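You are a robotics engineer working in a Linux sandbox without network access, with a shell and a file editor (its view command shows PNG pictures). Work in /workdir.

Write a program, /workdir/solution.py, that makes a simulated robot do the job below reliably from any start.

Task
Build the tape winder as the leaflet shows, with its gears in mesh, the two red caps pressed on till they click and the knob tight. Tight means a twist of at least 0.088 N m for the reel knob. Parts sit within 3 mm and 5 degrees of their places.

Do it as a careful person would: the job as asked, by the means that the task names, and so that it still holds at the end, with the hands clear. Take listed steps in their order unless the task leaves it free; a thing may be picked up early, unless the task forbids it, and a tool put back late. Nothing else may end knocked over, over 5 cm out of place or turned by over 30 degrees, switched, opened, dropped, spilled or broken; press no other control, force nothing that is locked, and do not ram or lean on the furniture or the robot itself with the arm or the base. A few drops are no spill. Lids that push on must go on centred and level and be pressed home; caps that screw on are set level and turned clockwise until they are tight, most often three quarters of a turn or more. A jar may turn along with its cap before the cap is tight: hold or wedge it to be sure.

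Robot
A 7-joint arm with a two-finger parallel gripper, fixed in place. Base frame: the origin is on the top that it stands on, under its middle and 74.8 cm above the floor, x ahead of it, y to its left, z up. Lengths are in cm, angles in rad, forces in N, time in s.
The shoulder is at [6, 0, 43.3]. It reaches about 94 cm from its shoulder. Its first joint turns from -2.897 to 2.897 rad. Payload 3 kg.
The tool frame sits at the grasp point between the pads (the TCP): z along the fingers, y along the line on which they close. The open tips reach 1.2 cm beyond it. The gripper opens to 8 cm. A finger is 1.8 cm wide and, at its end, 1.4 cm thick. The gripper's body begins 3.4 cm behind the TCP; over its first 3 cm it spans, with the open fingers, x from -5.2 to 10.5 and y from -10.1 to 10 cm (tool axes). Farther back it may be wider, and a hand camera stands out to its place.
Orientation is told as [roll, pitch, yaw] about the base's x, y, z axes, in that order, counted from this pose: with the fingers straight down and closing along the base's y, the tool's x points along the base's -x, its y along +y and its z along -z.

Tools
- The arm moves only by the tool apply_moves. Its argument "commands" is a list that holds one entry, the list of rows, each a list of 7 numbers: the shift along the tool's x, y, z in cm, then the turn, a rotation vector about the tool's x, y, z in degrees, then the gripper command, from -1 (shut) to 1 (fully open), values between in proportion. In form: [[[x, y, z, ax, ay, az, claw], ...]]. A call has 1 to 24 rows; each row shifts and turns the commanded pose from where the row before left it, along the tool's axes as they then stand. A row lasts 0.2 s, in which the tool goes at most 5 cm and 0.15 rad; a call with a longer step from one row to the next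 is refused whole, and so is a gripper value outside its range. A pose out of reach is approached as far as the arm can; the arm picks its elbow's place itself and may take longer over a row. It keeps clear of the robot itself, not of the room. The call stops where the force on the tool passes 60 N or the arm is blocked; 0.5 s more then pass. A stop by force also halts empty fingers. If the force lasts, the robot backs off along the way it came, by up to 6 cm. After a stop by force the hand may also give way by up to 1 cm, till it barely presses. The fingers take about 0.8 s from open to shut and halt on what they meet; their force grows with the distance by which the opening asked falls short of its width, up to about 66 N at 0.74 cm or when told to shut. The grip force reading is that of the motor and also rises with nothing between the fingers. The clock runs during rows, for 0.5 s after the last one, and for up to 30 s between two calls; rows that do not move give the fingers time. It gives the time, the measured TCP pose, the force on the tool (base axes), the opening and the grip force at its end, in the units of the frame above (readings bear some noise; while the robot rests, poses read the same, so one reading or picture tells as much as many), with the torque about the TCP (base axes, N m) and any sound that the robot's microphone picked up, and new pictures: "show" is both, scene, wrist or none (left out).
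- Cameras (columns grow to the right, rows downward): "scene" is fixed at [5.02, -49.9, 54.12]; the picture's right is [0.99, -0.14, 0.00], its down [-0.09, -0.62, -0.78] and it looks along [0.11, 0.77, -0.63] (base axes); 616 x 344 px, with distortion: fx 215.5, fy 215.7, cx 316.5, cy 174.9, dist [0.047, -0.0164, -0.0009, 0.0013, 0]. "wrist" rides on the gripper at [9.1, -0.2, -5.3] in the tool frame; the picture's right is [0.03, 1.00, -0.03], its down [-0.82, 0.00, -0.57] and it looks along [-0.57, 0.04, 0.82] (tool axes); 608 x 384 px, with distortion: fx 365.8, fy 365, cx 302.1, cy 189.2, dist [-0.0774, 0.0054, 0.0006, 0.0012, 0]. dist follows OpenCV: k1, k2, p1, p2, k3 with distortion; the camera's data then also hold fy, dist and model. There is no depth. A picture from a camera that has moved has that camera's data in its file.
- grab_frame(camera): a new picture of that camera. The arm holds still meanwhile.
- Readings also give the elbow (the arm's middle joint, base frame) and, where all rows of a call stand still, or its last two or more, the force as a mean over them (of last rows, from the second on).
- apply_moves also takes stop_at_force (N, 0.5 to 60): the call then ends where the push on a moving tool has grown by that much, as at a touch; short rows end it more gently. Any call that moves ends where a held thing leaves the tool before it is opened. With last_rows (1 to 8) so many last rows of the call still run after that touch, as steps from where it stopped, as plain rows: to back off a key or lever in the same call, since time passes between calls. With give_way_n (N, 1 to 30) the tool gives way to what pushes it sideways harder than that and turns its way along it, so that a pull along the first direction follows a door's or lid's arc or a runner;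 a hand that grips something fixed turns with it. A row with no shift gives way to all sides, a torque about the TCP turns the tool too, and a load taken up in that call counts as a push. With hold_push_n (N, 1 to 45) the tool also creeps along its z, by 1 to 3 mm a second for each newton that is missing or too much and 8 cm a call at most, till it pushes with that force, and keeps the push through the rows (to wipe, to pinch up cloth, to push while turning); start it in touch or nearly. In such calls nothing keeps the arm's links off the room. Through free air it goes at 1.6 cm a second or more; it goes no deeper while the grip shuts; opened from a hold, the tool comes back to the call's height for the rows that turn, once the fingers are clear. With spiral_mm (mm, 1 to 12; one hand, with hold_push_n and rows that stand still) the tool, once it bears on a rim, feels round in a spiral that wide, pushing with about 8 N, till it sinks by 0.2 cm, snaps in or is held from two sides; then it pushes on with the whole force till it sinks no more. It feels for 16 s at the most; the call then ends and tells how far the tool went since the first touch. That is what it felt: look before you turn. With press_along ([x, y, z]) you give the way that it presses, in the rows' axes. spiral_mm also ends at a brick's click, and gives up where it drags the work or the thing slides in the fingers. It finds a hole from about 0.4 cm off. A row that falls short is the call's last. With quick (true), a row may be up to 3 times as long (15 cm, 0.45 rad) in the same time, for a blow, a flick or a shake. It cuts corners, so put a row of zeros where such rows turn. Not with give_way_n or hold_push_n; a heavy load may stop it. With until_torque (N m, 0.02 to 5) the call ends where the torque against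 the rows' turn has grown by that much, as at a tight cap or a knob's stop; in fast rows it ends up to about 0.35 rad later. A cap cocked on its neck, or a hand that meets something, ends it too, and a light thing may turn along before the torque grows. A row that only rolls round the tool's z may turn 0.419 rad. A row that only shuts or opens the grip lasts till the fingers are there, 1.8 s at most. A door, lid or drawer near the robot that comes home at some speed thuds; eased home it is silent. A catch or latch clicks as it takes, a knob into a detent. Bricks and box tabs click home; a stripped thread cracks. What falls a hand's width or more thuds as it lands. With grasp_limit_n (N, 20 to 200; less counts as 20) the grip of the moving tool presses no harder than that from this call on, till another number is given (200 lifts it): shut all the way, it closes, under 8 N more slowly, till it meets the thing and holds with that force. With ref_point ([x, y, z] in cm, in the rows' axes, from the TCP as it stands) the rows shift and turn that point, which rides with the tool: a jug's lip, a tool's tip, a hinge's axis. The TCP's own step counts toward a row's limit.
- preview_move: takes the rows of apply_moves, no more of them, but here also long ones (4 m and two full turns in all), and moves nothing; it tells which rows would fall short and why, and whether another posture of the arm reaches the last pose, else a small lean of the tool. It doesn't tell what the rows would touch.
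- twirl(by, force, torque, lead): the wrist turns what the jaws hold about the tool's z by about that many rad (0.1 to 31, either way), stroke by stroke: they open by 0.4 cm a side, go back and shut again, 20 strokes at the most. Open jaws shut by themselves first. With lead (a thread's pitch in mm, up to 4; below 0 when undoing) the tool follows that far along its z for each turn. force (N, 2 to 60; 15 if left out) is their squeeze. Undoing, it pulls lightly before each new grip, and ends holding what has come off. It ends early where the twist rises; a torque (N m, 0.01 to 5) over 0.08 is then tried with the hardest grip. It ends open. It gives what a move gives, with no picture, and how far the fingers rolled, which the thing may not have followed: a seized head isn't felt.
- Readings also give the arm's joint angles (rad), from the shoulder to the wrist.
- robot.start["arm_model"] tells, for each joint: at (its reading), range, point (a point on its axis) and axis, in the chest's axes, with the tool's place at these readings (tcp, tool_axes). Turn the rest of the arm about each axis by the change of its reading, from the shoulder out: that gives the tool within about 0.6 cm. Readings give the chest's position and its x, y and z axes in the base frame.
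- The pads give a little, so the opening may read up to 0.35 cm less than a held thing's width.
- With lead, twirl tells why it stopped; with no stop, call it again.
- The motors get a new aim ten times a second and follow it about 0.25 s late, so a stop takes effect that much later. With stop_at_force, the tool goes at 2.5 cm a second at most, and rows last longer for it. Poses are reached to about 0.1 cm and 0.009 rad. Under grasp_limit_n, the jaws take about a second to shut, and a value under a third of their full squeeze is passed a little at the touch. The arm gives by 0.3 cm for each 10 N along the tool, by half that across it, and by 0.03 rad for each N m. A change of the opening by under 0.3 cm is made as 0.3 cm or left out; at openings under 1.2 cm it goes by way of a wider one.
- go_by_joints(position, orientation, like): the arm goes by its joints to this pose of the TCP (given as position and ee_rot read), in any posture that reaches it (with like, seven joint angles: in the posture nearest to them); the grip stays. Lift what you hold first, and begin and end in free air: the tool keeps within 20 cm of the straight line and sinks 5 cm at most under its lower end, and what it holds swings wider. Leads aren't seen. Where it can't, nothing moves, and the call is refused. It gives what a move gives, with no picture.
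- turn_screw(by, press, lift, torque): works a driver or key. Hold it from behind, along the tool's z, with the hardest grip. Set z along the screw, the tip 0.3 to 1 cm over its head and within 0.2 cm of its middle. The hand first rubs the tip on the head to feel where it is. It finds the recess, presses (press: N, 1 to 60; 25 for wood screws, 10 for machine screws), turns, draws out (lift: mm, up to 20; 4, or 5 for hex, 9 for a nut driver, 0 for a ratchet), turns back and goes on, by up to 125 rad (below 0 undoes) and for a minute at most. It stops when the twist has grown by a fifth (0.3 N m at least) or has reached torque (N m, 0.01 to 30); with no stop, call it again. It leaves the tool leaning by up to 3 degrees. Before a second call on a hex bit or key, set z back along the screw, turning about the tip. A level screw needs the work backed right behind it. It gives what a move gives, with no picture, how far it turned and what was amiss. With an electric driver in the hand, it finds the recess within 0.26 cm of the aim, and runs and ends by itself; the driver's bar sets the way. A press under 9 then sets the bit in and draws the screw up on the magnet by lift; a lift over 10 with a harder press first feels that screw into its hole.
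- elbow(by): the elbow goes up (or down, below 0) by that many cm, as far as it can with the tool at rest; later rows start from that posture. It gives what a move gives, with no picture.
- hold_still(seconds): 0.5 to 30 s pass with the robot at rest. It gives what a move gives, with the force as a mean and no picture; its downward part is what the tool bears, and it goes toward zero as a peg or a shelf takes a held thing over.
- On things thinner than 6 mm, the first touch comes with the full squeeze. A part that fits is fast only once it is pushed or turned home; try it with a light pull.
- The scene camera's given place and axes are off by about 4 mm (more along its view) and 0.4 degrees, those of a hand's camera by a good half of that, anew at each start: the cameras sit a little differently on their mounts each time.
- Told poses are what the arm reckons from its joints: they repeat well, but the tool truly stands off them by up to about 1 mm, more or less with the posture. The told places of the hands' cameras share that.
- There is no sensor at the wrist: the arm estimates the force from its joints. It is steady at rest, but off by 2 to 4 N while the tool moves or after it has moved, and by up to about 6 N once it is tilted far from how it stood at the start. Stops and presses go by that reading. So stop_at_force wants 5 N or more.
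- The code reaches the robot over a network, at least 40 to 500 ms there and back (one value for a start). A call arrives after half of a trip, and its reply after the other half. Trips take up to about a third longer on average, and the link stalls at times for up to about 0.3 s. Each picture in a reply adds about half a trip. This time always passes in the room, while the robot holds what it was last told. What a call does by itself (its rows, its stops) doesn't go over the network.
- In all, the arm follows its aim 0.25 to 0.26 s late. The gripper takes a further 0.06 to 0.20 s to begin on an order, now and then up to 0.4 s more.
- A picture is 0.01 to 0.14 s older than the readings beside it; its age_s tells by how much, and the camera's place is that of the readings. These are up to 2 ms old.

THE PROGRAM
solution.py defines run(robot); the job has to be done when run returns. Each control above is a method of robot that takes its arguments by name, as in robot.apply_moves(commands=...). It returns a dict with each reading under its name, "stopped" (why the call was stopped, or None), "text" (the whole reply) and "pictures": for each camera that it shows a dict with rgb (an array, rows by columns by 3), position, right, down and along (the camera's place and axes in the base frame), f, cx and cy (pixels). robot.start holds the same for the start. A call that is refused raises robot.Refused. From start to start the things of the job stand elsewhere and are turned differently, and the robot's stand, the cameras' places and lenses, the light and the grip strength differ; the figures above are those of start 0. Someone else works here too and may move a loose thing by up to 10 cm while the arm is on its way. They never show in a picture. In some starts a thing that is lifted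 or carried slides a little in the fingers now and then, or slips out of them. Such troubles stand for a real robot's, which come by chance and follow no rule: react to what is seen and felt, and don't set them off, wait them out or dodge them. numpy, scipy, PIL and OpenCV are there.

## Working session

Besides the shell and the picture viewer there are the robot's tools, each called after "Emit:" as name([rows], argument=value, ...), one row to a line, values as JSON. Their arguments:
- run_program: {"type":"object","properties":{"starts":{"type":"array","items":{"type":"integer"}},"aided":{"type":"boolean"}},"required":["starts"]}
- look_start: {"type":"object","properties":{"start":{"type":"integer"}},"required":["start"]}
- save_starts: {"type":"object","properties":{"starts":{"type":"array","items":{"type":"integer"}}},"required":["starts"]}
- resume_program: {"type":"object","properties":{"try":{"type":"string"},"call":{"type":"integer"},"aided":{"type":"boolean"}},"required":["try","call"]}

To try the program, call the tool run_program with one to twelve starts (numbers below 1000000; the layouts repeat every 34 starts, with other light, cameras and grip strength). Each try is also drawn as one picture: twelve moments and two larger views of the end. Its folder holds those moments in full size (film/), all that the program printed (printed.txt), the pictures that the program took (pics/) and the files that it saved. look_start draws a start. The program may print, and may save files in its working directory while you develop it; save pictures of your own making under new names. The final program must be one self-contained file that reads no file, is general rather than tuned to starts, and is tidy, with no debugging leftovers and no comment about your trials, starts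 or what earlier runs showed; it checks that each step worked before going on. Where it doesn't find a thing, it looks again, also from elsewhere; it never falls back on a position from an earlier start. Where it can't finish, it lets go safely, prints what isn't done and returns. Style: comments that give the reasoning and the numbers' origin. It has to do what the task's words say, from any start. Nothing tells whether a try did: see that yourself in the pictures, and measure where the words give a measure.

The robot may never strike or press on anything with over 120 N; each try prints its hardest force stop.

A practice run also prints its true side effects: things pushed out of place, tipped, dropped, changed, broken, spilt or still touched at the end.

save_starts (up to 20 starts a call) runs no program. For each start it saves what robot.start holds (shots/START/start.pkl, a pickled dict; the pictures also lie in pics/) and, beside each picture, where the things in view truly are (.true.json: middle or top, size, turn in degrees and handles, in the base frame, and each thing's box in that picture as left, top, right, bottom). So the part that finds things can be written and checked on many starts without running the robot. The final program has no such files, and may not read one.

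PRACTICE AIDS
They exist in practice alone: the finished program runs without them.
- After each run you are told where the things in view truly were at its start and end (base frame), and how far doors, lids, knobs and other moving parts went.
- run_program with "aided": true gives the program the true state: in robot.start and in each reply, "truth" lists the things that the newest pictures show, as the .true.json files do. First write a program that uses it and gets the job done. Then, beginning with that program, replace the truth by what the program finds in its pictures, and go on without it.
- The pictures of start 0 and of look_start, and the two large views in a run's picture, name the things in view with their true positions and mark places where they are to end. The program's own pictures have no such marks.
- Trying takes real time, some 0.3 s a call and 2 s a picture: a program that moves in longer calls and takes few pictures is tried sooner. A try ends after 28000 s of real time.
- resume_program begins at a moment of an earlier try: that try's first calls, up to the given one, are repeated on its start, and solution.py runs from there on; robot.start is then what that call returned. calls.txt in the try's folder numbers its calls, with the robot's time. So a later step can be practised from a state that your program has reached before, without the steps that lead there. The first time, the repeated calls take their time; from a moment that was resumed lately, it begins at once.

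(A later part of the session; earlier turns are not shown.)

Emit:
run_program(starts=[1,6,18,22,29,2,16,28,23,19], aided=true)

```text
start 1: the program ran to its end; ended at 941 s after 422 calls; force stops 0; side effects: none; picture: runs/022_start1/film.png
truly, at the start (base frame, cm): large gear middle [24.6, 20.3, 2.2], turned 78.0 degrees; idler gear middle [40.0, -0.7, 1.0], turned -92.0 degrees; reel gear middle [76.2, 29.2, 2.5], turned 72.0 degrees; crank middle [34.5, 11.1, 2.3], turned 156.0 degrees; lower flange middle [83.2, 34.0, 1.3], turned 43.0 degrees; label tape coil middle [72.5, 10.0, 1.1], turned 134.0 degrees; upper flange middle [79.8, 11.5, 1.1], turned 22.0 degrees; guide roller middle [71.2, 17.5, 1.6], turned -33.0 degrees; spindle cap middle [38.3, 6.8, 1.1], turned 116.0 degrees; spindle cap middle [46.5, 11.9, 1.1], turned -58.0 degrees; reel knob middle [54.7, 8.0, 1.2], turned 129.0 degrees; leaflet middle [44.3, 45.3, 13.7], turned 6.0 degrees
truly, at the end (base frame, cm): large gear middle [46.7, 19.9, 3.8], turned -83.0 degrees; idler gear middle [50.7, 20.5, 2.6], turned 84.0 degrees; reel gear middle [53.8, 21.0, 4.1], turned 8.0 degrees; crank middle [45.4, 19.7, 6.3], turned 7.0 degrees; lower flange middle [53.9, 20.9, 5.4], turned 8.0 degrees; label tape coil middle [53.9, 20.9, 5.5], turned 111.0 degrees; upper flange middle [53.8, 20.9, 6.9], turned 0.0 degrees; guide roller middle [60.8, 20.4, 5.4], turned -54.0 degrees; spindle cap middle [46.7, 19.9, 6.2], turned 94.0 degrees; spindle cap middle [50.8, 20.5, 3.8], turned -125.0 degrees; reel knob middle [53.8, 20.9, 8.4], turned 73.0 degrees; winder base middle [52.9, 20.8, 4.4], turned 9.0 degrees; work board middle [53.7, 16.0, 0.0], turned 9.0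 degrees; leaflet middle [44.3, 45.3, 13.7], turned 6.0 degrees
The winder is built.

start 6: the program ran to its end; ended at 970 s after 484 calls; force stops 0; side effects: none; picture: runs/022_start6/film.png
truly, at the start (base frame, cm): large gear middle [37.2, 17.5, 2.4], turned -179.0 degrees; idler gear middle [38.1, 1.4, 1.1], turned 78.0 degrees; reel gear middle [68.8, 11.9, 2.7], turned 21.0 degrees; crank middle [30.6, 7.9, 2.5], turned 179.0 degrees; lower flange middle [84.0, 26.0, 1.3], turned 93.0 degrees; label tape coil middle [51.7, -3.2, 1.3], turned 7.0 degrees; upper flange middle [76.3, -0.2, 1.2], turned 54.0 degrees; guide roller middle [67.7, -4.7, 0.9], turned -149.0 degrees; spindle cap middle [25.8, 18.1, 1.2], turned 130.0 degrees; spindle cap middle [50.9, 2.4, 1.2], turned -100.0 degrees; reel knob middle [48.9, 6.1, 1.3], turned 49.0 degrees; leaflet middle [59.2, 43.5, 12.5], turned -10.0 degrees; winder base middle [53.8, 15.1, 4.7], turned 1.0 degrees; work board middle [53.9, 10.4, 0.1], turned 1.0 degrees
truly, at the end (base frame, cm): large gear middle [47.1, 14.8, 4.1], turned 180.0 degrees; idler gear middle [51.5, 14.9, 2.8], turned -103.0 degrees; reel gear middle [54.8, 15.0, 4.4], turned -1.0 degrees; crank middle [45.8, 14.8, 6.8], turned 1.0 degrees; lower flange middle [54.8, 15.0, 5.8], turned 89.0 degrees; label tape coil middle [54.9, 14.9, 5.9], turned -8.0 degrees; upper flange middle [54.8, 15.0, 7.4], turned 38.0 degrees; guide roller middle [62.1, 13.4, 5.8], turned 122.0 degrees; spindle cap middle [47.1, 14.9, 6.7], turned 86.0 degrees; spindle cap middle [51.5, 14.9, 4.1], turned -24.0 degrees; reel knob middle [54.8, 15.0, 9.0], turned -6.0 degrees; winder base middle [53.8, 15.0, 4.7],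 turned 1.0 degrees; work board middle [53.9, 10.4, 0.1], turned 1.0 degrees; leaflet middle [59.2, 43.5, 12.5], turned -10.0 degrees
crank: it can't be brought to its spindle as it is held
The winder is built.

start 18: the program ran to its end; ended at 664 s after 273 calls; force stops 0; side effects: none; picture: runs/022_start18/film.png
truly, at the start (base frame, cm): large gear middle [26.6, -6.0, 2.6], turned -32.0 degrees; idler gear middle [18.4, -26.6, 1.4], turned 83.0 degrees; reel gear middle [42.2, -38.6, 2.9], turned -106.0 degrees; crank middle [18.9, -8.6, 2.7], turned -179.0 degrees; lower flange middle [67.2, -35.3, 1.7], turned 79.0 degrees; label tape coil middle [57.3, -51.6, 1.5], turned -25.0 degrees; upper flange middle [49.3, -42.0, 1.5], turned 136.0 degrees; guide roller middle [48.7, -34.8, 2.0], turned -132.0 degrees; spindle cap middle [23.0, -15.1, 1.5], turned -176.0 degrees; spindle cap middle [33.7, -25.5, 1.5], turned -118.0 degrees; reel knob middle [25.1, -29.7, 1.6], turned 65.0 degrees; work board middle [38.5, -23.8, 0.4], turned -33.0 degrees; winder base middle [41.2, -19.8, 4.8], turned -33.0 degrees
truly, at the end (base frame, cm): large gear middle [35.9, -16.4, 4.2], turned -33.0 degrees; idler gear middle [39.3, -18.6, 3.0], turned -79.0 degrees; reel gear middle [42.0, -20.4, 4.5], turned -123.0 degrees; crank middle [18.9, -8.6, 2.7], turned -179.0 degrees; lower flange middle [67.2, -35.3, 1.7], turned 79.0 degrees; label tape coil middle [57.3, -51.6, 1.5], turned -25.0 degrees; upper flange middle [49.3, -42.0, 1.5], turned 136.0 degrees; guide roller middle [46.8, -25.5, 5.9], turned -136.0 degrees; spindle cap middle [23.0, -15.1, 1.5], turned -176.0 degrees; spindle cap middle [39.4, -18.6, 4.2], turned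 180.0 degrees; reel knob middle [25.1, -29.7, 1.6], turned 65.0 degrees; winder base middle [41.2, -19.8, 4.8], turned -33.0 degrees; work board middle [38.5, -23.9, 0.4], turned -33.0 degrees; leaflet middle [60.5, -5.9, 13.3], turned -31.0 degrees
crank: the hand met something on its way down
crank: the fingers didn't get down round it
crank: the hand can't get there
crank: the hand can't get there
crank: the hand can't get there
crank: the hand can't get there
crank: the hand can't get there
crank: the hand can't get there
crank: the hand can't get there
Not mounted: crank, red cap, lower flange, tape coil, upper flange, reel knob

start 22: the program ran to its end; ended at 967 s after 524 calls; force stops 0; side effects: none; picture: runs/022_start22/film.png
truly, at the start (base frame, cm): large gear middle [29.6, -29.0, 2.0], turned 121.0 degrees; idler gear middle [9.9, -41.4, 0.0], turned 38.0 degrees; reel gear middle [17.2, -35.4, 2.3], turned 43.0 degrees; crank middle [23.8, -23.0, 2.1], turned 8.0 degrees; lower flange middle [35.8, -71.0, 1.2], turned -50.0 degrees; label tape coil middle [17.0, -48.6, 1.1], turned 111.0 degrees; upper flange middle [54.5, -68.1, 1.0], turned 133.0 degrees; guide roller middle [47.1, -53.5, 1.5], turned 12.0 degrees; spindle cap middle [21.0, -32.6, 1.0], turned 26.0 degrees; spindle cap middle [30.1, -52.5, 1.0], turned -148.0 degrees; reel knob middle [21.0, -52.7, 1.1], turned -15.0 degrees; leaflet middle [54.5, -24.6, 12.4], turned -73.0 degrees; winder base middle [35.4, -44.3, 4.1], turned -59.0 degrees; work board middle [31.5, -46.6, 0.0], turned -59.0 degrees
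truly, at the end (base frame, cm): large gear middle [32.5, -39.4, 3.5], turned 122.0 degrees; idler gear middle [34.4, -42.6, 2.4], turned -49.0 degrees; crank middle [31.8, -38.4, 5.8], turned -59.0 degrees; lower flange middle [35.8, -45.0, 5.0], turned -52.0 degrees; upper flange middle [35.9, -45.1, 6.4], turned 144.0 degrees; guide roller middle [37.8, -51.2, 5.0], turned -77.0 degrees; spindle cap middle [34.4, -42.6, 3.5], turned 152.0 degrees; reel knob middle [35.8, -45.1, 7.7], turned -53.0 degrees; winder base middle [35.4, -44.3, 4.1], turned -59.0 degrees; work board middle [31.5, -46.7, 0.0], turned -59.0 degrees; leaflet middle [54.5, -24.6, 12.4], turned -73.0 degrees
red cap: it no longer lies where it was seen
The winder is built.

start 29: the program ran to its end; ended at 833 s after 497 calls; force stops 0; side effects: none; picture: runs/022_start29/film.png
truly, at the start (base frame, cm): large gear middle [21.7, -22.8, 1.9], turned -110.0 degrees; idler gear middle [30.1, -7.5, 0.7], turned 138.0 degrees; reel gear middle [37.7, -35.4, 2.2], turned 6.0 degrees; crank middle [19.8, -6.5, 2.0], turned -62.0 degrees; lower flange middle [45.0, -39.8, 1.0], turned -68.0 degrees; label tape coil middle [60.5, -38.2, 0.8], turned -35.0 degrees; upper flange middle [68.4, -32.9, 0.8], turned 63.0 degrees; guide roller middle [63.6, -43.1, 1.3], turned 13.0 degrees; spindle cap middle [28.1, -25.7, 0.8], turned -11.0 degrees; spindle cap middle [44.5, -34.6, 0.8], turned 161.0 degrees; reel knob middle [35.5, -24.7, 0.9], turned -67.0 degrees; leaflet middle [57.8, -0.9, 12.9], turned -35.0 degrees; winder base middle [43.5, -17.4, 4.1], turned -35.0 degrees; work board middle [40.7, -21.3, -0.3], turned -35.0 degrees
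truly, at the end (base frame, cm): large gear middle [38.3, -13.8, 3.5], turned -124.0 degrees; idler gear middle [41.7, -16.2, 2.3], turned -80.0 degrees; crank middle [37.3, -13.1, 6.1], turned -34.0 degrees; lower flange middle [44.3, -18.0, 5.1], turned -35.0 degrees; label tape coil middle [44.3, -17.9, 5.2], turned -52.0 degrees; upper flange middle [44.3, -18.0, 6.6], turned 42.0 degrees; guide roller middle [48.9, -23.3, 5.2], turned -6.0 degrees; spindle cap middle [41.7, -16.2, 3.5], turned -174.0 degrees; reel knob middle [44.3, -18.0, 8.1], turned -166.0 degrees; winder base middle [43.5, -17.4, 4.1], turned -35.0 degrees; work board middle [40.7, -21.3, -0.3], turned -35.0 degrees; leaflet middle [57.8, -0.9, 12.9], turned -35.0 degrees
crank: it has shifted too far between the fingers
The winder is built.

start 2: the program ran to its end; ended at 1309 s after 655 calls; force stops 0; side effects: none; picture: runs/022_start2/film.png
truly, at the start (base frame, cm): large gear middle [31.2, -5.7, 2.0], turned -136.0 degrees; idler gear middle [20.7, -22.9, 0.8], turned 60.0 degrees; reel gear middle [30.5, -33.3, 2.3], turned -120.0 degrees; crank middle [21.0, -8.8, 2.1], turned 175.0 degrees; lower flange middle [68.4, -28.0, 1.2], turned 116.0 degrees; label tape coil middle [49.2, -38.2, 1.0], turned 110.0 degrees; upper flange middle [62.7, -49.3, 0.7], turned 2.0 degrees; guide roller middle [54.1, -40.9, 1.4], turned -32.0 degrees; spindle cap middle [23.4, -27.4, 0.9], turned 37.0 degrees; spindle cap middle [37.2, -28.0, 0.9], turned -153.0 degrees; reel knob middle [40.5, -34.6, 1.0], turned 64.0 degrees; work board middle [40.0, -23.4, -0.1], turned -37.0 degrees
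truly, at the end (base frame, cm): large gear middle [38.0, -15.9, 3.6], turned 144.0 degrees; idler gear middle [41.2, -18.3, 2.4], turned -82.0 degrees; crank middle [37.0, -15.2, 6.1], turned -36.0 degrees; lower flange middle [43.7, -20.2, 5.2], turned 52.0 degrees; upper flange middle [43.6, -20.2, 6.6], turned -16.0 degrees; guide roller middle [48.0, -25.5, 5.2], turned -74.0 degrees; spindle cap middle [38.0, -15.9, 6.0], turned 45.0 degrees; spindle cap middle [41.2, -18.3, 3.6], turned 140.0 degrees; reel knob middle [43.6, -20.2, 8.1], turned -3.0 degrees; winder base middle [42.9, -19.6, 4.2], turned -37.0 degrees; work board middle [40.0, -23.4, -0.1], turned -37.0 degrees; leaflet middle [64.7, -0.8, 12.1], turned -36.0 degrees
idler gear: it slipped out of the fingers
guide roller: the fingers didn't close on it
guide roller: it has shifted too far between the fingers
The winder is built.

start 16: the program ran to its end; ended at 884 s after 514 calls; force stops 0; side effects: none; picture: runs/022_start16/film.png
truly, at the start (base frame, cm): large gear middle [24.3, 35.3, 2.2], turned -139.0 degrees; idler gear middle [46.0, 24.4, 0.9], turned -109.0 degrees; reel gear middle [58.2, 64.6, 2.5], turned -65.0 degrees; crank middle [21.7, 26.6, 2.3], turned -80.0 degrees; lower flange middle [56.3, 60.2, 1.3], turned -22.0 degrees; label tape coil middle [62.0, 41.1, 1.1], turned -20.0 degrees; upper flange middle [55.5, 48.9, 1.1], turned -150.0 degrees; guide roller middle [69.7, 48.8, 1.6], turned 29.0 degrees; spindle cap middle [50.2, 28.9, 1.0], turned -169.0 degrees; spindle cap middle [36.6, 30.2, 1.0], turned -14.0 degrees; reel knob middle [51.5, 39.0, 1.2], turned 129.0 degrees; winder base middle [38.3, 43.5, 4.5], turned 41.0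 degrees; work board middle [41.5, 39.8, 0.0], turned 41.0 degrees; leaflet middle [18.6, 62.3, 12.9], turned 39.0 degrees
truly, at the end (base frame, cm): large gear middle [33.4, 39.3, 3.9], turned -140.0 degrees; idler gear middle [36.6, 42.0, 2.6], turned 57.0 degrees; crank middle [32.4, 38.4, 6.5], turned 40.0 degrees; lower flange middle [39.0, 44.1, 5.5], turned -51.0 degrees; label tape coil middle [39.0, 44.1, 5.6], turned -42.0 degrees; upper flange middle [39.0, 44.1, 7.0], turned -169.0 degrees; guide roller middle [45.4, 47.4, 5.5], turned 9.0 degrees; spindle cap middle [36.6, 42.0, 3.8], turned -34.0 degrees; reel knob middle [39.0, 44.1, 8.6], turned 6.0 degrees; winder base middle [38.3, 43.5, 4.5], turned 41.0 degrees; work board middle [41.5, 39.8, 0.0], turned 41.0 degrees; leaflet middle [18.6, 62.3, 12.9], turned 39.0 degrees
guide roller: the fingers didn't close on it
The winder is built.

start 28: the program ran to its end; ended at 1297 s after 624 calls; force stops 1, the hardest at 88 N; side effects: none; picture: runs/022_start28/film.png
truly, at the start (base frame, cm): large gear middle [38.3, 10.2, 1.9], turned -85.0 degrees; idler gear middle [38.8, -1.0, 0.8], turned -45.0 degrees; reel gear middle [88.3, 7.6, 1.3], turned 59.0 degrees; crank middle [30.3, 4.7, 2.0], turned 61.0 degrees; lower flange middle [82.9, 18.1, 1.1], turned 15.0 degrees; label tape coil middle [79.7, -9.7, 0.9], turned -86.0 degrees; upper flange middle [68.2, -4.4, 0.9], turned 94.0 degrees; guide roller middle [78.9, 6.1, 1.3], turned 140.0 degrees; spindle cap middle [32.1, 12.9, 0.9], turned 147.0 degrees; spindle cap middle [48.7, -3.0, 0.9], turned -57.0 degrees; reel knob middle [51.1, 1.9, 0.9], turned 152.0 degrees; leaflet middle [51.1, 33.7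, 12.5], turned 0.0 degrees; winder base middle [54.5, 10.9, 4.0], turned -2.0 degrees; work board middle [54.3, 6.0, -0.1], turned -2.0 degrees
truly, at the end (base frame, cm): large gear middle [52.5, 8.6, 3.4], turned 174.0 degrees; idler gear middle [56.2, 7.9, 2.3], turned 87.0 degrees; reel gear middle [59.1, 7.3, 4.6], turned 8.0 degrees; crank middle [51.3, 8.8, 5.8], turned -6.0 degrees; lower flange middle [62.3, 27.8, 0.3], turned -77.0 degrees; label tape coil middle [79.8, -9.8, 0.9], turned -85.0 degrees; upper flange middle [68.3, -4.5, 0.9], turned 94.0 degrees; guide roller middle [65.1, 4.5, 4.9], turned 110.0 degrees; spindle cap middle [52.4, 8.6, 5.7], turned 106.0 degrees; spindle cap middle [56.2, 7.8, 3.4], turned -83.0 degrees; reel knob middle [51.1, 1.0, 0.9], turned 153.0 degrees; winder base middle [58.2, 7.4, 4.0], turned -11.0 degrees; work board middle [54.4, 5.8, -0.1], turned -2.0 degrees; orange t-shirt middle [106.5, 10.0, 1.6], its own corners (two of the hem, then the upper outer ends) [[108.6, 4.9, -0.3], [105.9, 10.4, -0.4], [112.8, 13.0, -0.5], [94.8, 6.1, -0.4]], the middle of its top edge [103.2, 14.7, -0.4], 22% lying open; leaflet middle [50.7, 40.1, 12.5], turned 6.0 degrees
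large gear: it no longer lies where it was seen
lower flange: it doesn't go down on its spindle
lower flange: it doesn't go down on its spindle
lower flange: the hand can't get there
lower flange: it is nowhere to be seen
lower flange: it is nowhere to be seen
lower flange: it is nowhere to be seen
lower flange: it is nowhere to be seen
lower flange: it is nowhere to be seen
lower flange: it is nowhere to be seen
Not mounted: lower flange, tape coil, upper flange, reel knob

start 23: the program ran to its end; ended at 941 s after 492 calls; force stops 0; side effects: none; picture: runs/022_start23/film.png
truly, at the start (base frame, cm): large gear middle [38.1, 19.7, 2.4], turned -171.0 degrees; idler gear middle [28.3, 12.3, 1.2], turned -105.0 degrees; reel gear middle [70.0, 23.2, 2.7], turned -135.0 degrees; crank middle [47.6, -2.2, 2.5], turned -86.0 degrees; lower flange middle [81.1, 5.7, 1.6], turned 21.0 degrees; label tape coil middle [82.2, 34.3, 1.3], turned -71.0 degrees; upper flange middle [88.4, 18.6, 1.1], turned -152.0 degrees; guide roller middle [38.9, 9.5, 1.8], turned 141.0 degrees; spindle cap middle [40.5, -0.4, 1.3], turned 147.0 degrees; spindle cap middle [62.5, 4.8, 1.3], turned 153.0 degrees; reel knob middle [46.1, 9.6, 1.4], turned -122.0 degrees; winder base middle [54.6, 19.4, 4.7], turned 9.0 degrees; leaflet middle [41.2, 38.6, 12.3], turned 8.0 degrees; work board middle [55.4, 14.5, 0.3], turned 9.0 degrees
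truly, at the end (base frame, cm): large gear middle [48.4, 18.4, 4.1], turned -171.0 degrees; idler gear middle [52.5, 19.1, 2.8], turned 24.0 degrees; reel gear middle [55.6, 19.6, 4.4], turned -170.0 degrees; crank middle [47.2, 18.2, 6.6], turned 9.0 degrees; lower flange middle [55.6, 19.6, 5.6], turned 10.0 degrees; label tape coil middle [55.6, 19.5, 5.8], turned -65.0 degrees; upper flange middle [55.6, 19.6, 7.1], turned -119.0 degrees; guide roller middle [62.5, 19.0, 5.7], turned 120.0 degrees; spindle cap middle [48.4, 18.4, 6.5], turned 141.0 degrees; spindle cap middle [52.5, 19.1, 4.0], turned 146.0 degrees; reel knob middle [55.6, 19.6, 8.6], turned -13.0 degrees; winder base middle [54.6, 19.4, 4.7], turned 9.0 degrees; work board middle [55.4, 14.5, 0.3], turned 9.0 degrees; leaflet middle [41.2, 38.6, 12.3], turned 8.0 degrees
large gear: it no longer lies where it was seen
tape coil: the fingers can't get at it
The winder is built.

start 19: the program ran to its end; ended at 1109 s after 576 calls; force stops 0; side effects: none; picture: runs/022_start19/film.png
truly, at the start (base frame, cm): large gear middle [21.3, 31.9, 2.0], turned -145.0 degrees; idler gear middle [41.9, 18.7, 0.6], turned 29.0 degrees; reel gear middle [51.4, 46.5, 2.3], turned 72.0 degrees; crank middle [14.5, 25.3, 2.1], turned -110.0 degrees; lower flange middle [58.4, 34.0, 1.2], turned 150.0 degrees; label tape coil middle [70.9, 44.6, 0.8], turned -116.0 degrees; upper flange middle [52.9, 62.0, 1.0], turned -25.0 degrees; guide roller middle [49.2, 28.1, 1.4], turned 59.0 degrees; spindle cap middle [42.2, 23.4, 0.9], turned 138.0 degrees; reel knob middle [44.7, 32.7, 1.0], turned -15.0 degrees; work board middle [38.8, 34.9, -0.1], turned 35.0 degrees;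 winder base middle [36.1, 38.8, 4.1], turned 35.0 degrees
truly, at the end (base frame, cm): large gear middle [31.2, 35.3, 3.5], turned 35.0 degrees; idler gear middle [34.5, 37.6, 2.4], turned 109.0 degrees; crank middle [30.2, 34.7, 6.0], turned 35.0 degrees; lower flange middle [36.9, 39.3, 5.1], turned 125.0 degrees; upper flange middle [36.9, 39.3, 6.5], turned -25.0 degrees; guide roller middle [43.1, 41.7, 5.1], turned 48.0 degrees; spindle cap middle [31.2, 35.3, 5.9], turned 49.0 degrees; spindle cap middle [34.5, 37.6, 3.5], turned 128.0 degrees; reel knob middle [36.9, 39.3, 7.9], turned 101.0 degrees; winder base middle [36.2, 38.8, 4.1], turned 35.0 degrees; work board middle [38.9, 34.9, -0.1], turned 35.0 degrees; leaflet middle [20.0, 55.6, 13.6], turned 36.0 degrees
crank: the fingers didn't close on it
tape coil: the fingers didn't close on it
The winder is built.
```

```bash
cd /workdir; W=210 dev/lg 022_start28 | awk '/\] lower flange$/{p=1} p' | head -84
```

```text
[306] lower flange
[311]   close 0.765 [82.95 18.16  1.08] [-0.19 -0.19  0.41] 0.409 detour 0.176
[317]   grip [ 0.08  0.02 -0.  ] -0.125 38.100
[325]   put down [57.95 -3.25  1.09] 0.506
[331]   close 0.674 [57.91 -3.27  1.14] [-0.04 -0.02  0.08] 0.054 detour 0.000
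[337]   grip [-0.   -0.01  0.03] -0.125 39.200
[338]   mount gaps 0.668 1.460 0.232
[344]   held 0.498 [-0.05  0.03  0.39] [-0.16 -1.35 -1.85] 2.160
[344]   base 0.518 1 [ 0.02  0.01 -0.12] [-0.    0.07 -0.07]
[344]   gear 1.098 0.736
[344]   gear 0.067 0.461
[347]   over [ 0.05 -0.02  0.22]
[348]   down [-0.07  0.04  1.45] [ 0.7 -1.5 -0.5] 2.160 38.600
[349]   down [0.   0.01 0.72] [0.  1.1 3. ] 2.160 38.800
[350]   down [0.03 0.01 0.64] [-3.  -1.3  7.5] 2.160 38.600
[351]   down [0.02 0.02 0.61] [-1.8 -1.1  5.8] 2.160 38.300
[352]   down [0.02 0.03 0.6 ] [-3.9 -2.2  7.8] 2.160 38.100
[353] TROUBLE it doesn't go down on its spindle 2.160
[358]    ! apply_moves None stopped in row 8: the force on the tool passed its limit at 88 N (the readings are from after the stop); the commanded pose is now the measured one False [57.7  -3.58  2.91]
[360] lower flange
[374]   base 0.471 11 [ 0.81 -4.93 -0.04] [-0.01  0.03 -7.31]
[374]   gear 2.119 0.520
[374]   gear 2.126 0.436
[379]   close 0.782 [57.62 -3.48  1.06] [-0.04 -0.02  0.05] 0.218 detour 0.000
[385]   grip [-0.02 -0.08  0.04] -0.105 37.800
[386]   mount gaps 0.646 1.448 0.697
[392]   held 0.621 [ 0.03 -0.01  0.01] [-0.06 -0.01  0.3 ] 2.180
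[392]   base 0.466 1 [ 0.01 -0.02 -0.09] [ 0.05  0.07 -0.13]
[392]   gear 2.196 0.678
[392]   gear 2.072 0.495
[395]   over [ 0.03 -0.    0.23]
[396]   down [-0.01  0.04  1.05] [-0.5 -2.8  0.4] 2.180 37.300
[397]   down [-0.01  0.03  1.03] [-3.2 -4.   6.5] 2.180 38.200
[398]   down [-0.02  0.03  1.02] [-1.5 -2.6  4.6] 2.180 37.800
[399]   down [0.01 0.04 0.58] [-1.7 -3.   4.7] 2.180 38.300
[400]   down [0.04 0.04 0.56] [-1.5 -2.   4. ] 2.180 37.400
[401] TROUBLE it doesn't go down on its spindle 2.180
[409] lower flange
[422]   base 0.524 1 [-0.19  0.17 -0.05] [ 0.03 -0.15  0.12]
[422]   gear 2.216 0.530
[422]   gear 2.757 0.059
[427]   close 0.443 [39.23 11.21  3.43] [-0.07  0.    0.08] 1.433 detour 0.000
[433]   grip [ 0.02 -0.01  0.04] -0.125 38.200
[434]   mount gaps 0.600 1.442 0.562
[441]   held 0.645 [0.1  0.01 0.07] [-0.01  2.84 -0.08] 2.160
[441]   base 0.272 11 [ 5.81 21.46 -0.03] [ 0.05  0.24 12.82]
[441]   gear 2.216 0.000
[441]   gear 9.464 0.099
[448]   over [ 0.01 -0.16  0.22]
[449]   down [-0.01 -0.11  3.08] [ 0.7 -0.8 -0.3] 2.160 38.300
[450]   down [ 0.16  0.14 -2.36] [ 1.  -0.8 -1.3] 2.160 38.100
[453] TROUBLE the hand can't get there 3.070
[455] lower flange
[469]   base 0.494 11 [ -2.82 -20.14  -0.01] [ -0.06   0.02 -14.19]
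[469]   gear 4.884 0.521
[469]   gear 16.327 0.156
[482]   base 0.460 1 [ 0.03  0.01 -0.02] [-0.06  0.03 -0.02]
[482]   gear 4.948 0.504
[482]   gear 18.053 0.170
[482] TROUBLE it is nowhere to be seen 7.960
[484] lower flange
[497]   base 0.484 1 [-0.02 -0.01 -0.02] [-0.03 -0.09 -0.01]
[497]   gear 4.810 0.537
[497]   gear 19.138 0.145
[510]   base 0.502 1 [ 0.03  0.01 -0.04] [-0.02 -0.07  0.03]
[510]   gear 4.960 0.519
[510]   gear 22.184 0.145
[510] TROUBLE it is nowhere to be seen 7.960
[512] lower flange
[525]   base 0.448 1 [ 0.   -0.   -0.04] [-0.03  0.02 -0.05]
[525]   gear 4.951 0.504
[525]   gear 18.401 0.168
[538]   base 0.497 1 [-0.02  0.01 -0.04] [ 0.   -0.13  0.05]
[538]   gear 4.802 0.525
[538]   gear 19.211 0.151
[538] TROUBLE it is nowhere to be seen 7.960
[540] lower flange
[553]   base 0.501 1 [ 0.02 -0.01 -0.04] [-0.03 -0.05  0.  ]
[553]   gear 5.031 0.516
[553]   gear 20.399 0.151
[566]   base 0.442 1 [-0.01 -0.01 -0.03] [ 0.01 -0.01  0.  ]
[566]   gear 4.916 0.505
[566]   gear 18.802 0.156
[566] TROUBLE it is nowhere to be seen 7.960
```

```bash
cd /workdir && for s in 1 6 22 29; do echo == $s; W=150 dev/lg 022_start$s | awk '/\] reel knob$/{p=1} p' | grep -v -e " gear " -e " base " -e mount -e " over" -e "! twirl"; done
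```

```text
== 1
[374] reel knob
[379]   close 0.432 [54.73  7.94  1.07] [ 0.03  0.01 -0.08] 0.351 detour 0.000
[385]   grip [-0.01 -0.05 -0.  ] -0.054 34.700
[392]   held 0.523 [-0.05 -0.    0.01] [-0.01 -0.07  0.29] 2.730
[397]   down [-0.04  0.01  0.64] [-3.3 -1.7  7. ] 2.730 34.900
[400]   twirl [-0.04 -0.02 -0.64] 179.691 9.495 None
[403]   twirl [-0.07 -0.03 -0.8 ] 179.416 9.495 None
[406]   twirl [-0.13 -0.05 -0.96] 179.885 9.495 None
[409]   twirl [-0.09 -0.07 -1.04] 178.944 2.775 the twist at the wrist rose to the torque asked for
[413]   tighten 0.530 [-4.9 -2.7 11.8] 2.730 35.200
[414]   tighten 0.440 [-2.5 -2.5 11.3] 2.700 35.100
[421]   check 0.454 [-0.11  0.03  0.09] 0.079
[422] real 1454.111 cpu 96.333
== 6
[428] reel knob
[435]   close 0.519 [48.89  6.14  1.22] [ 0.03  0.06 -0.09] 0.400 detour 0.000
[441]   grip [ 0.1  -0.04 -0.05] -0.050 33.000
[449]   held 0.493 [-0.01  0.07 -0.03] [-0.01 -1.71 -0.6 ] 2.910
[454]   down [0.04 0.03 0.9 ] [-0.6  2.2  7.2] 2.910 33.100
[457]   twirl [-0.19 -0.07 -0.53] 179.359 9.495 None
[460]   twirl [-0.18 -0.1  -0.71] 179.416 9.495 None
[463]   twirl [-0.2  -0.1  -0.92] 179.433 9.495 None
[466]   twirl [-0.12 -0.12 -1.06] 179.838 9.495 None
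[469]   twirl [-0.17 -0.13 -1.19] 179.380 4.590 the twist at the wrist rose to the torque asked for
[473]   tighten 0.100 [-5.7 -2.8 13.8] 2.940 32.900
[474]   tighten 0.059 [-6.3 -2.  10.3] 2.940 33.000
[475]   tighten 0.300 [-0.9 -2.1 12.7] 2.940 33.200
[476]   tighten 0.670 [-0.5 -2.3 12.3] 2.940 33.300
[483]   check 0.358 [-0.1   0.02  0.13] 0.175
[484] real 1603.485 cpu 121.468
== 22
[461] reel knob
[466]   close 0.339 [ 20.98 -52.78   0.96] [-0.04  0.01  0.03] 3.932 detour 0.000
[472]   grip [-0.01 -0.03 -0.03] -0.024 32.900
[479]   held 0.375 [ 0.02 -0.   -0.  ] [ 0.09 -1.   -0.69] 2.540
[484]   down [-0.   -0.02  0.85] [-0.6  2.4  6.8] 2.500 32.800
[487]   twirl [-0.12  0.12 -0.49] 179.253 9.495 None
[490]   twirl [-0.1   0.1  -0.63] 178.999 9.495 None
[493]   twirl [-0.1   0.08 -0.81] 179.538 9.495 None
[496]   twirl [-0.1   0.08 -0.92] 179.538 9.495 None
[499]   twirl [-0.1   0.09 -1.07] 179.838 6.091 the twist at the wrist rose to the torque asked for
[503]   tighten -0.000 [-1.6  4.  12.8] 2.500 32.700
[504]   tighten 0.130 [-3.3  5.  12.7] 2.500 33.300
[505]   tighten 0.320 [-3.1  3.6 13.3] 2.500 33.300
[506]   tighten 0.200 [-2.6  2.8 12.7] 2.500 33.200
[509]   twirl [-0.07 -0.03 -1.14] 179.885 0.017 the twist at the wrist rose to the torque asked for
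[513]   tighten 0.040 [-2.3  5.7 13.7] 2.520 33.600
[514]   tighten 0.121 [-2.7  4.5 11.8] 2.500 33.000
[515]   tighten 0.310 [-2.3  2.6 11.8] 2.500 33.200
[516]   tighten 0.329 [-0.7  0.8  9.8] 2.500 32.900
[523]   check 0.400 [-0.08  0.02  0.1 ] 0.425
[524] real 1640.686 cpu 108.134
== 29
[440] reel knob
[447]   close 0.502 [ 35.54 -24.7    0.77] [ 0.04  0.04 -0.04] 0.455 detour 0.000
[453]   grip [-0.03 -0.07  0.  ] -0.056 36.600
[460]   held 0.531 [ 0.   -0.04 -0.03] [-0.01 -0.95  0.27] 2.760
[465]   down [0.01 0.03 0.69] [-2.2  0.3  5.1] 2.730 36.300
[468]   twirl [-0.12  0.13 -0.49] 179.383 9.495 None
[471]   twirl [-0.17  0.13 -0.63] 179.148 9.495 None
[474]   twirl [-0.13 -0.02 -0.86] 179.410 9.495 None
[477]   twirl [-0.17  0.07 -0.88] 179.301 2.967 the twist at the wrist rose to the torque asked for
[481]   tighten -0.111 [-2.8  1.2 11.2] 2.760 38.300
[482]   tighten 0.049 [-1.2  0.9 13.5] 2.760 38.400
[483]   tighten 0.309 [-1.3  0.2 13.8] 2.760 38.500
[484]   tighten 0.419 [-0.6 -0.3 10.7] 2.730 37.300
[491]   check 0.477 [-0.1   0.02  0.11] 0.704
[492] real 1388.795 cpu 105.157
```

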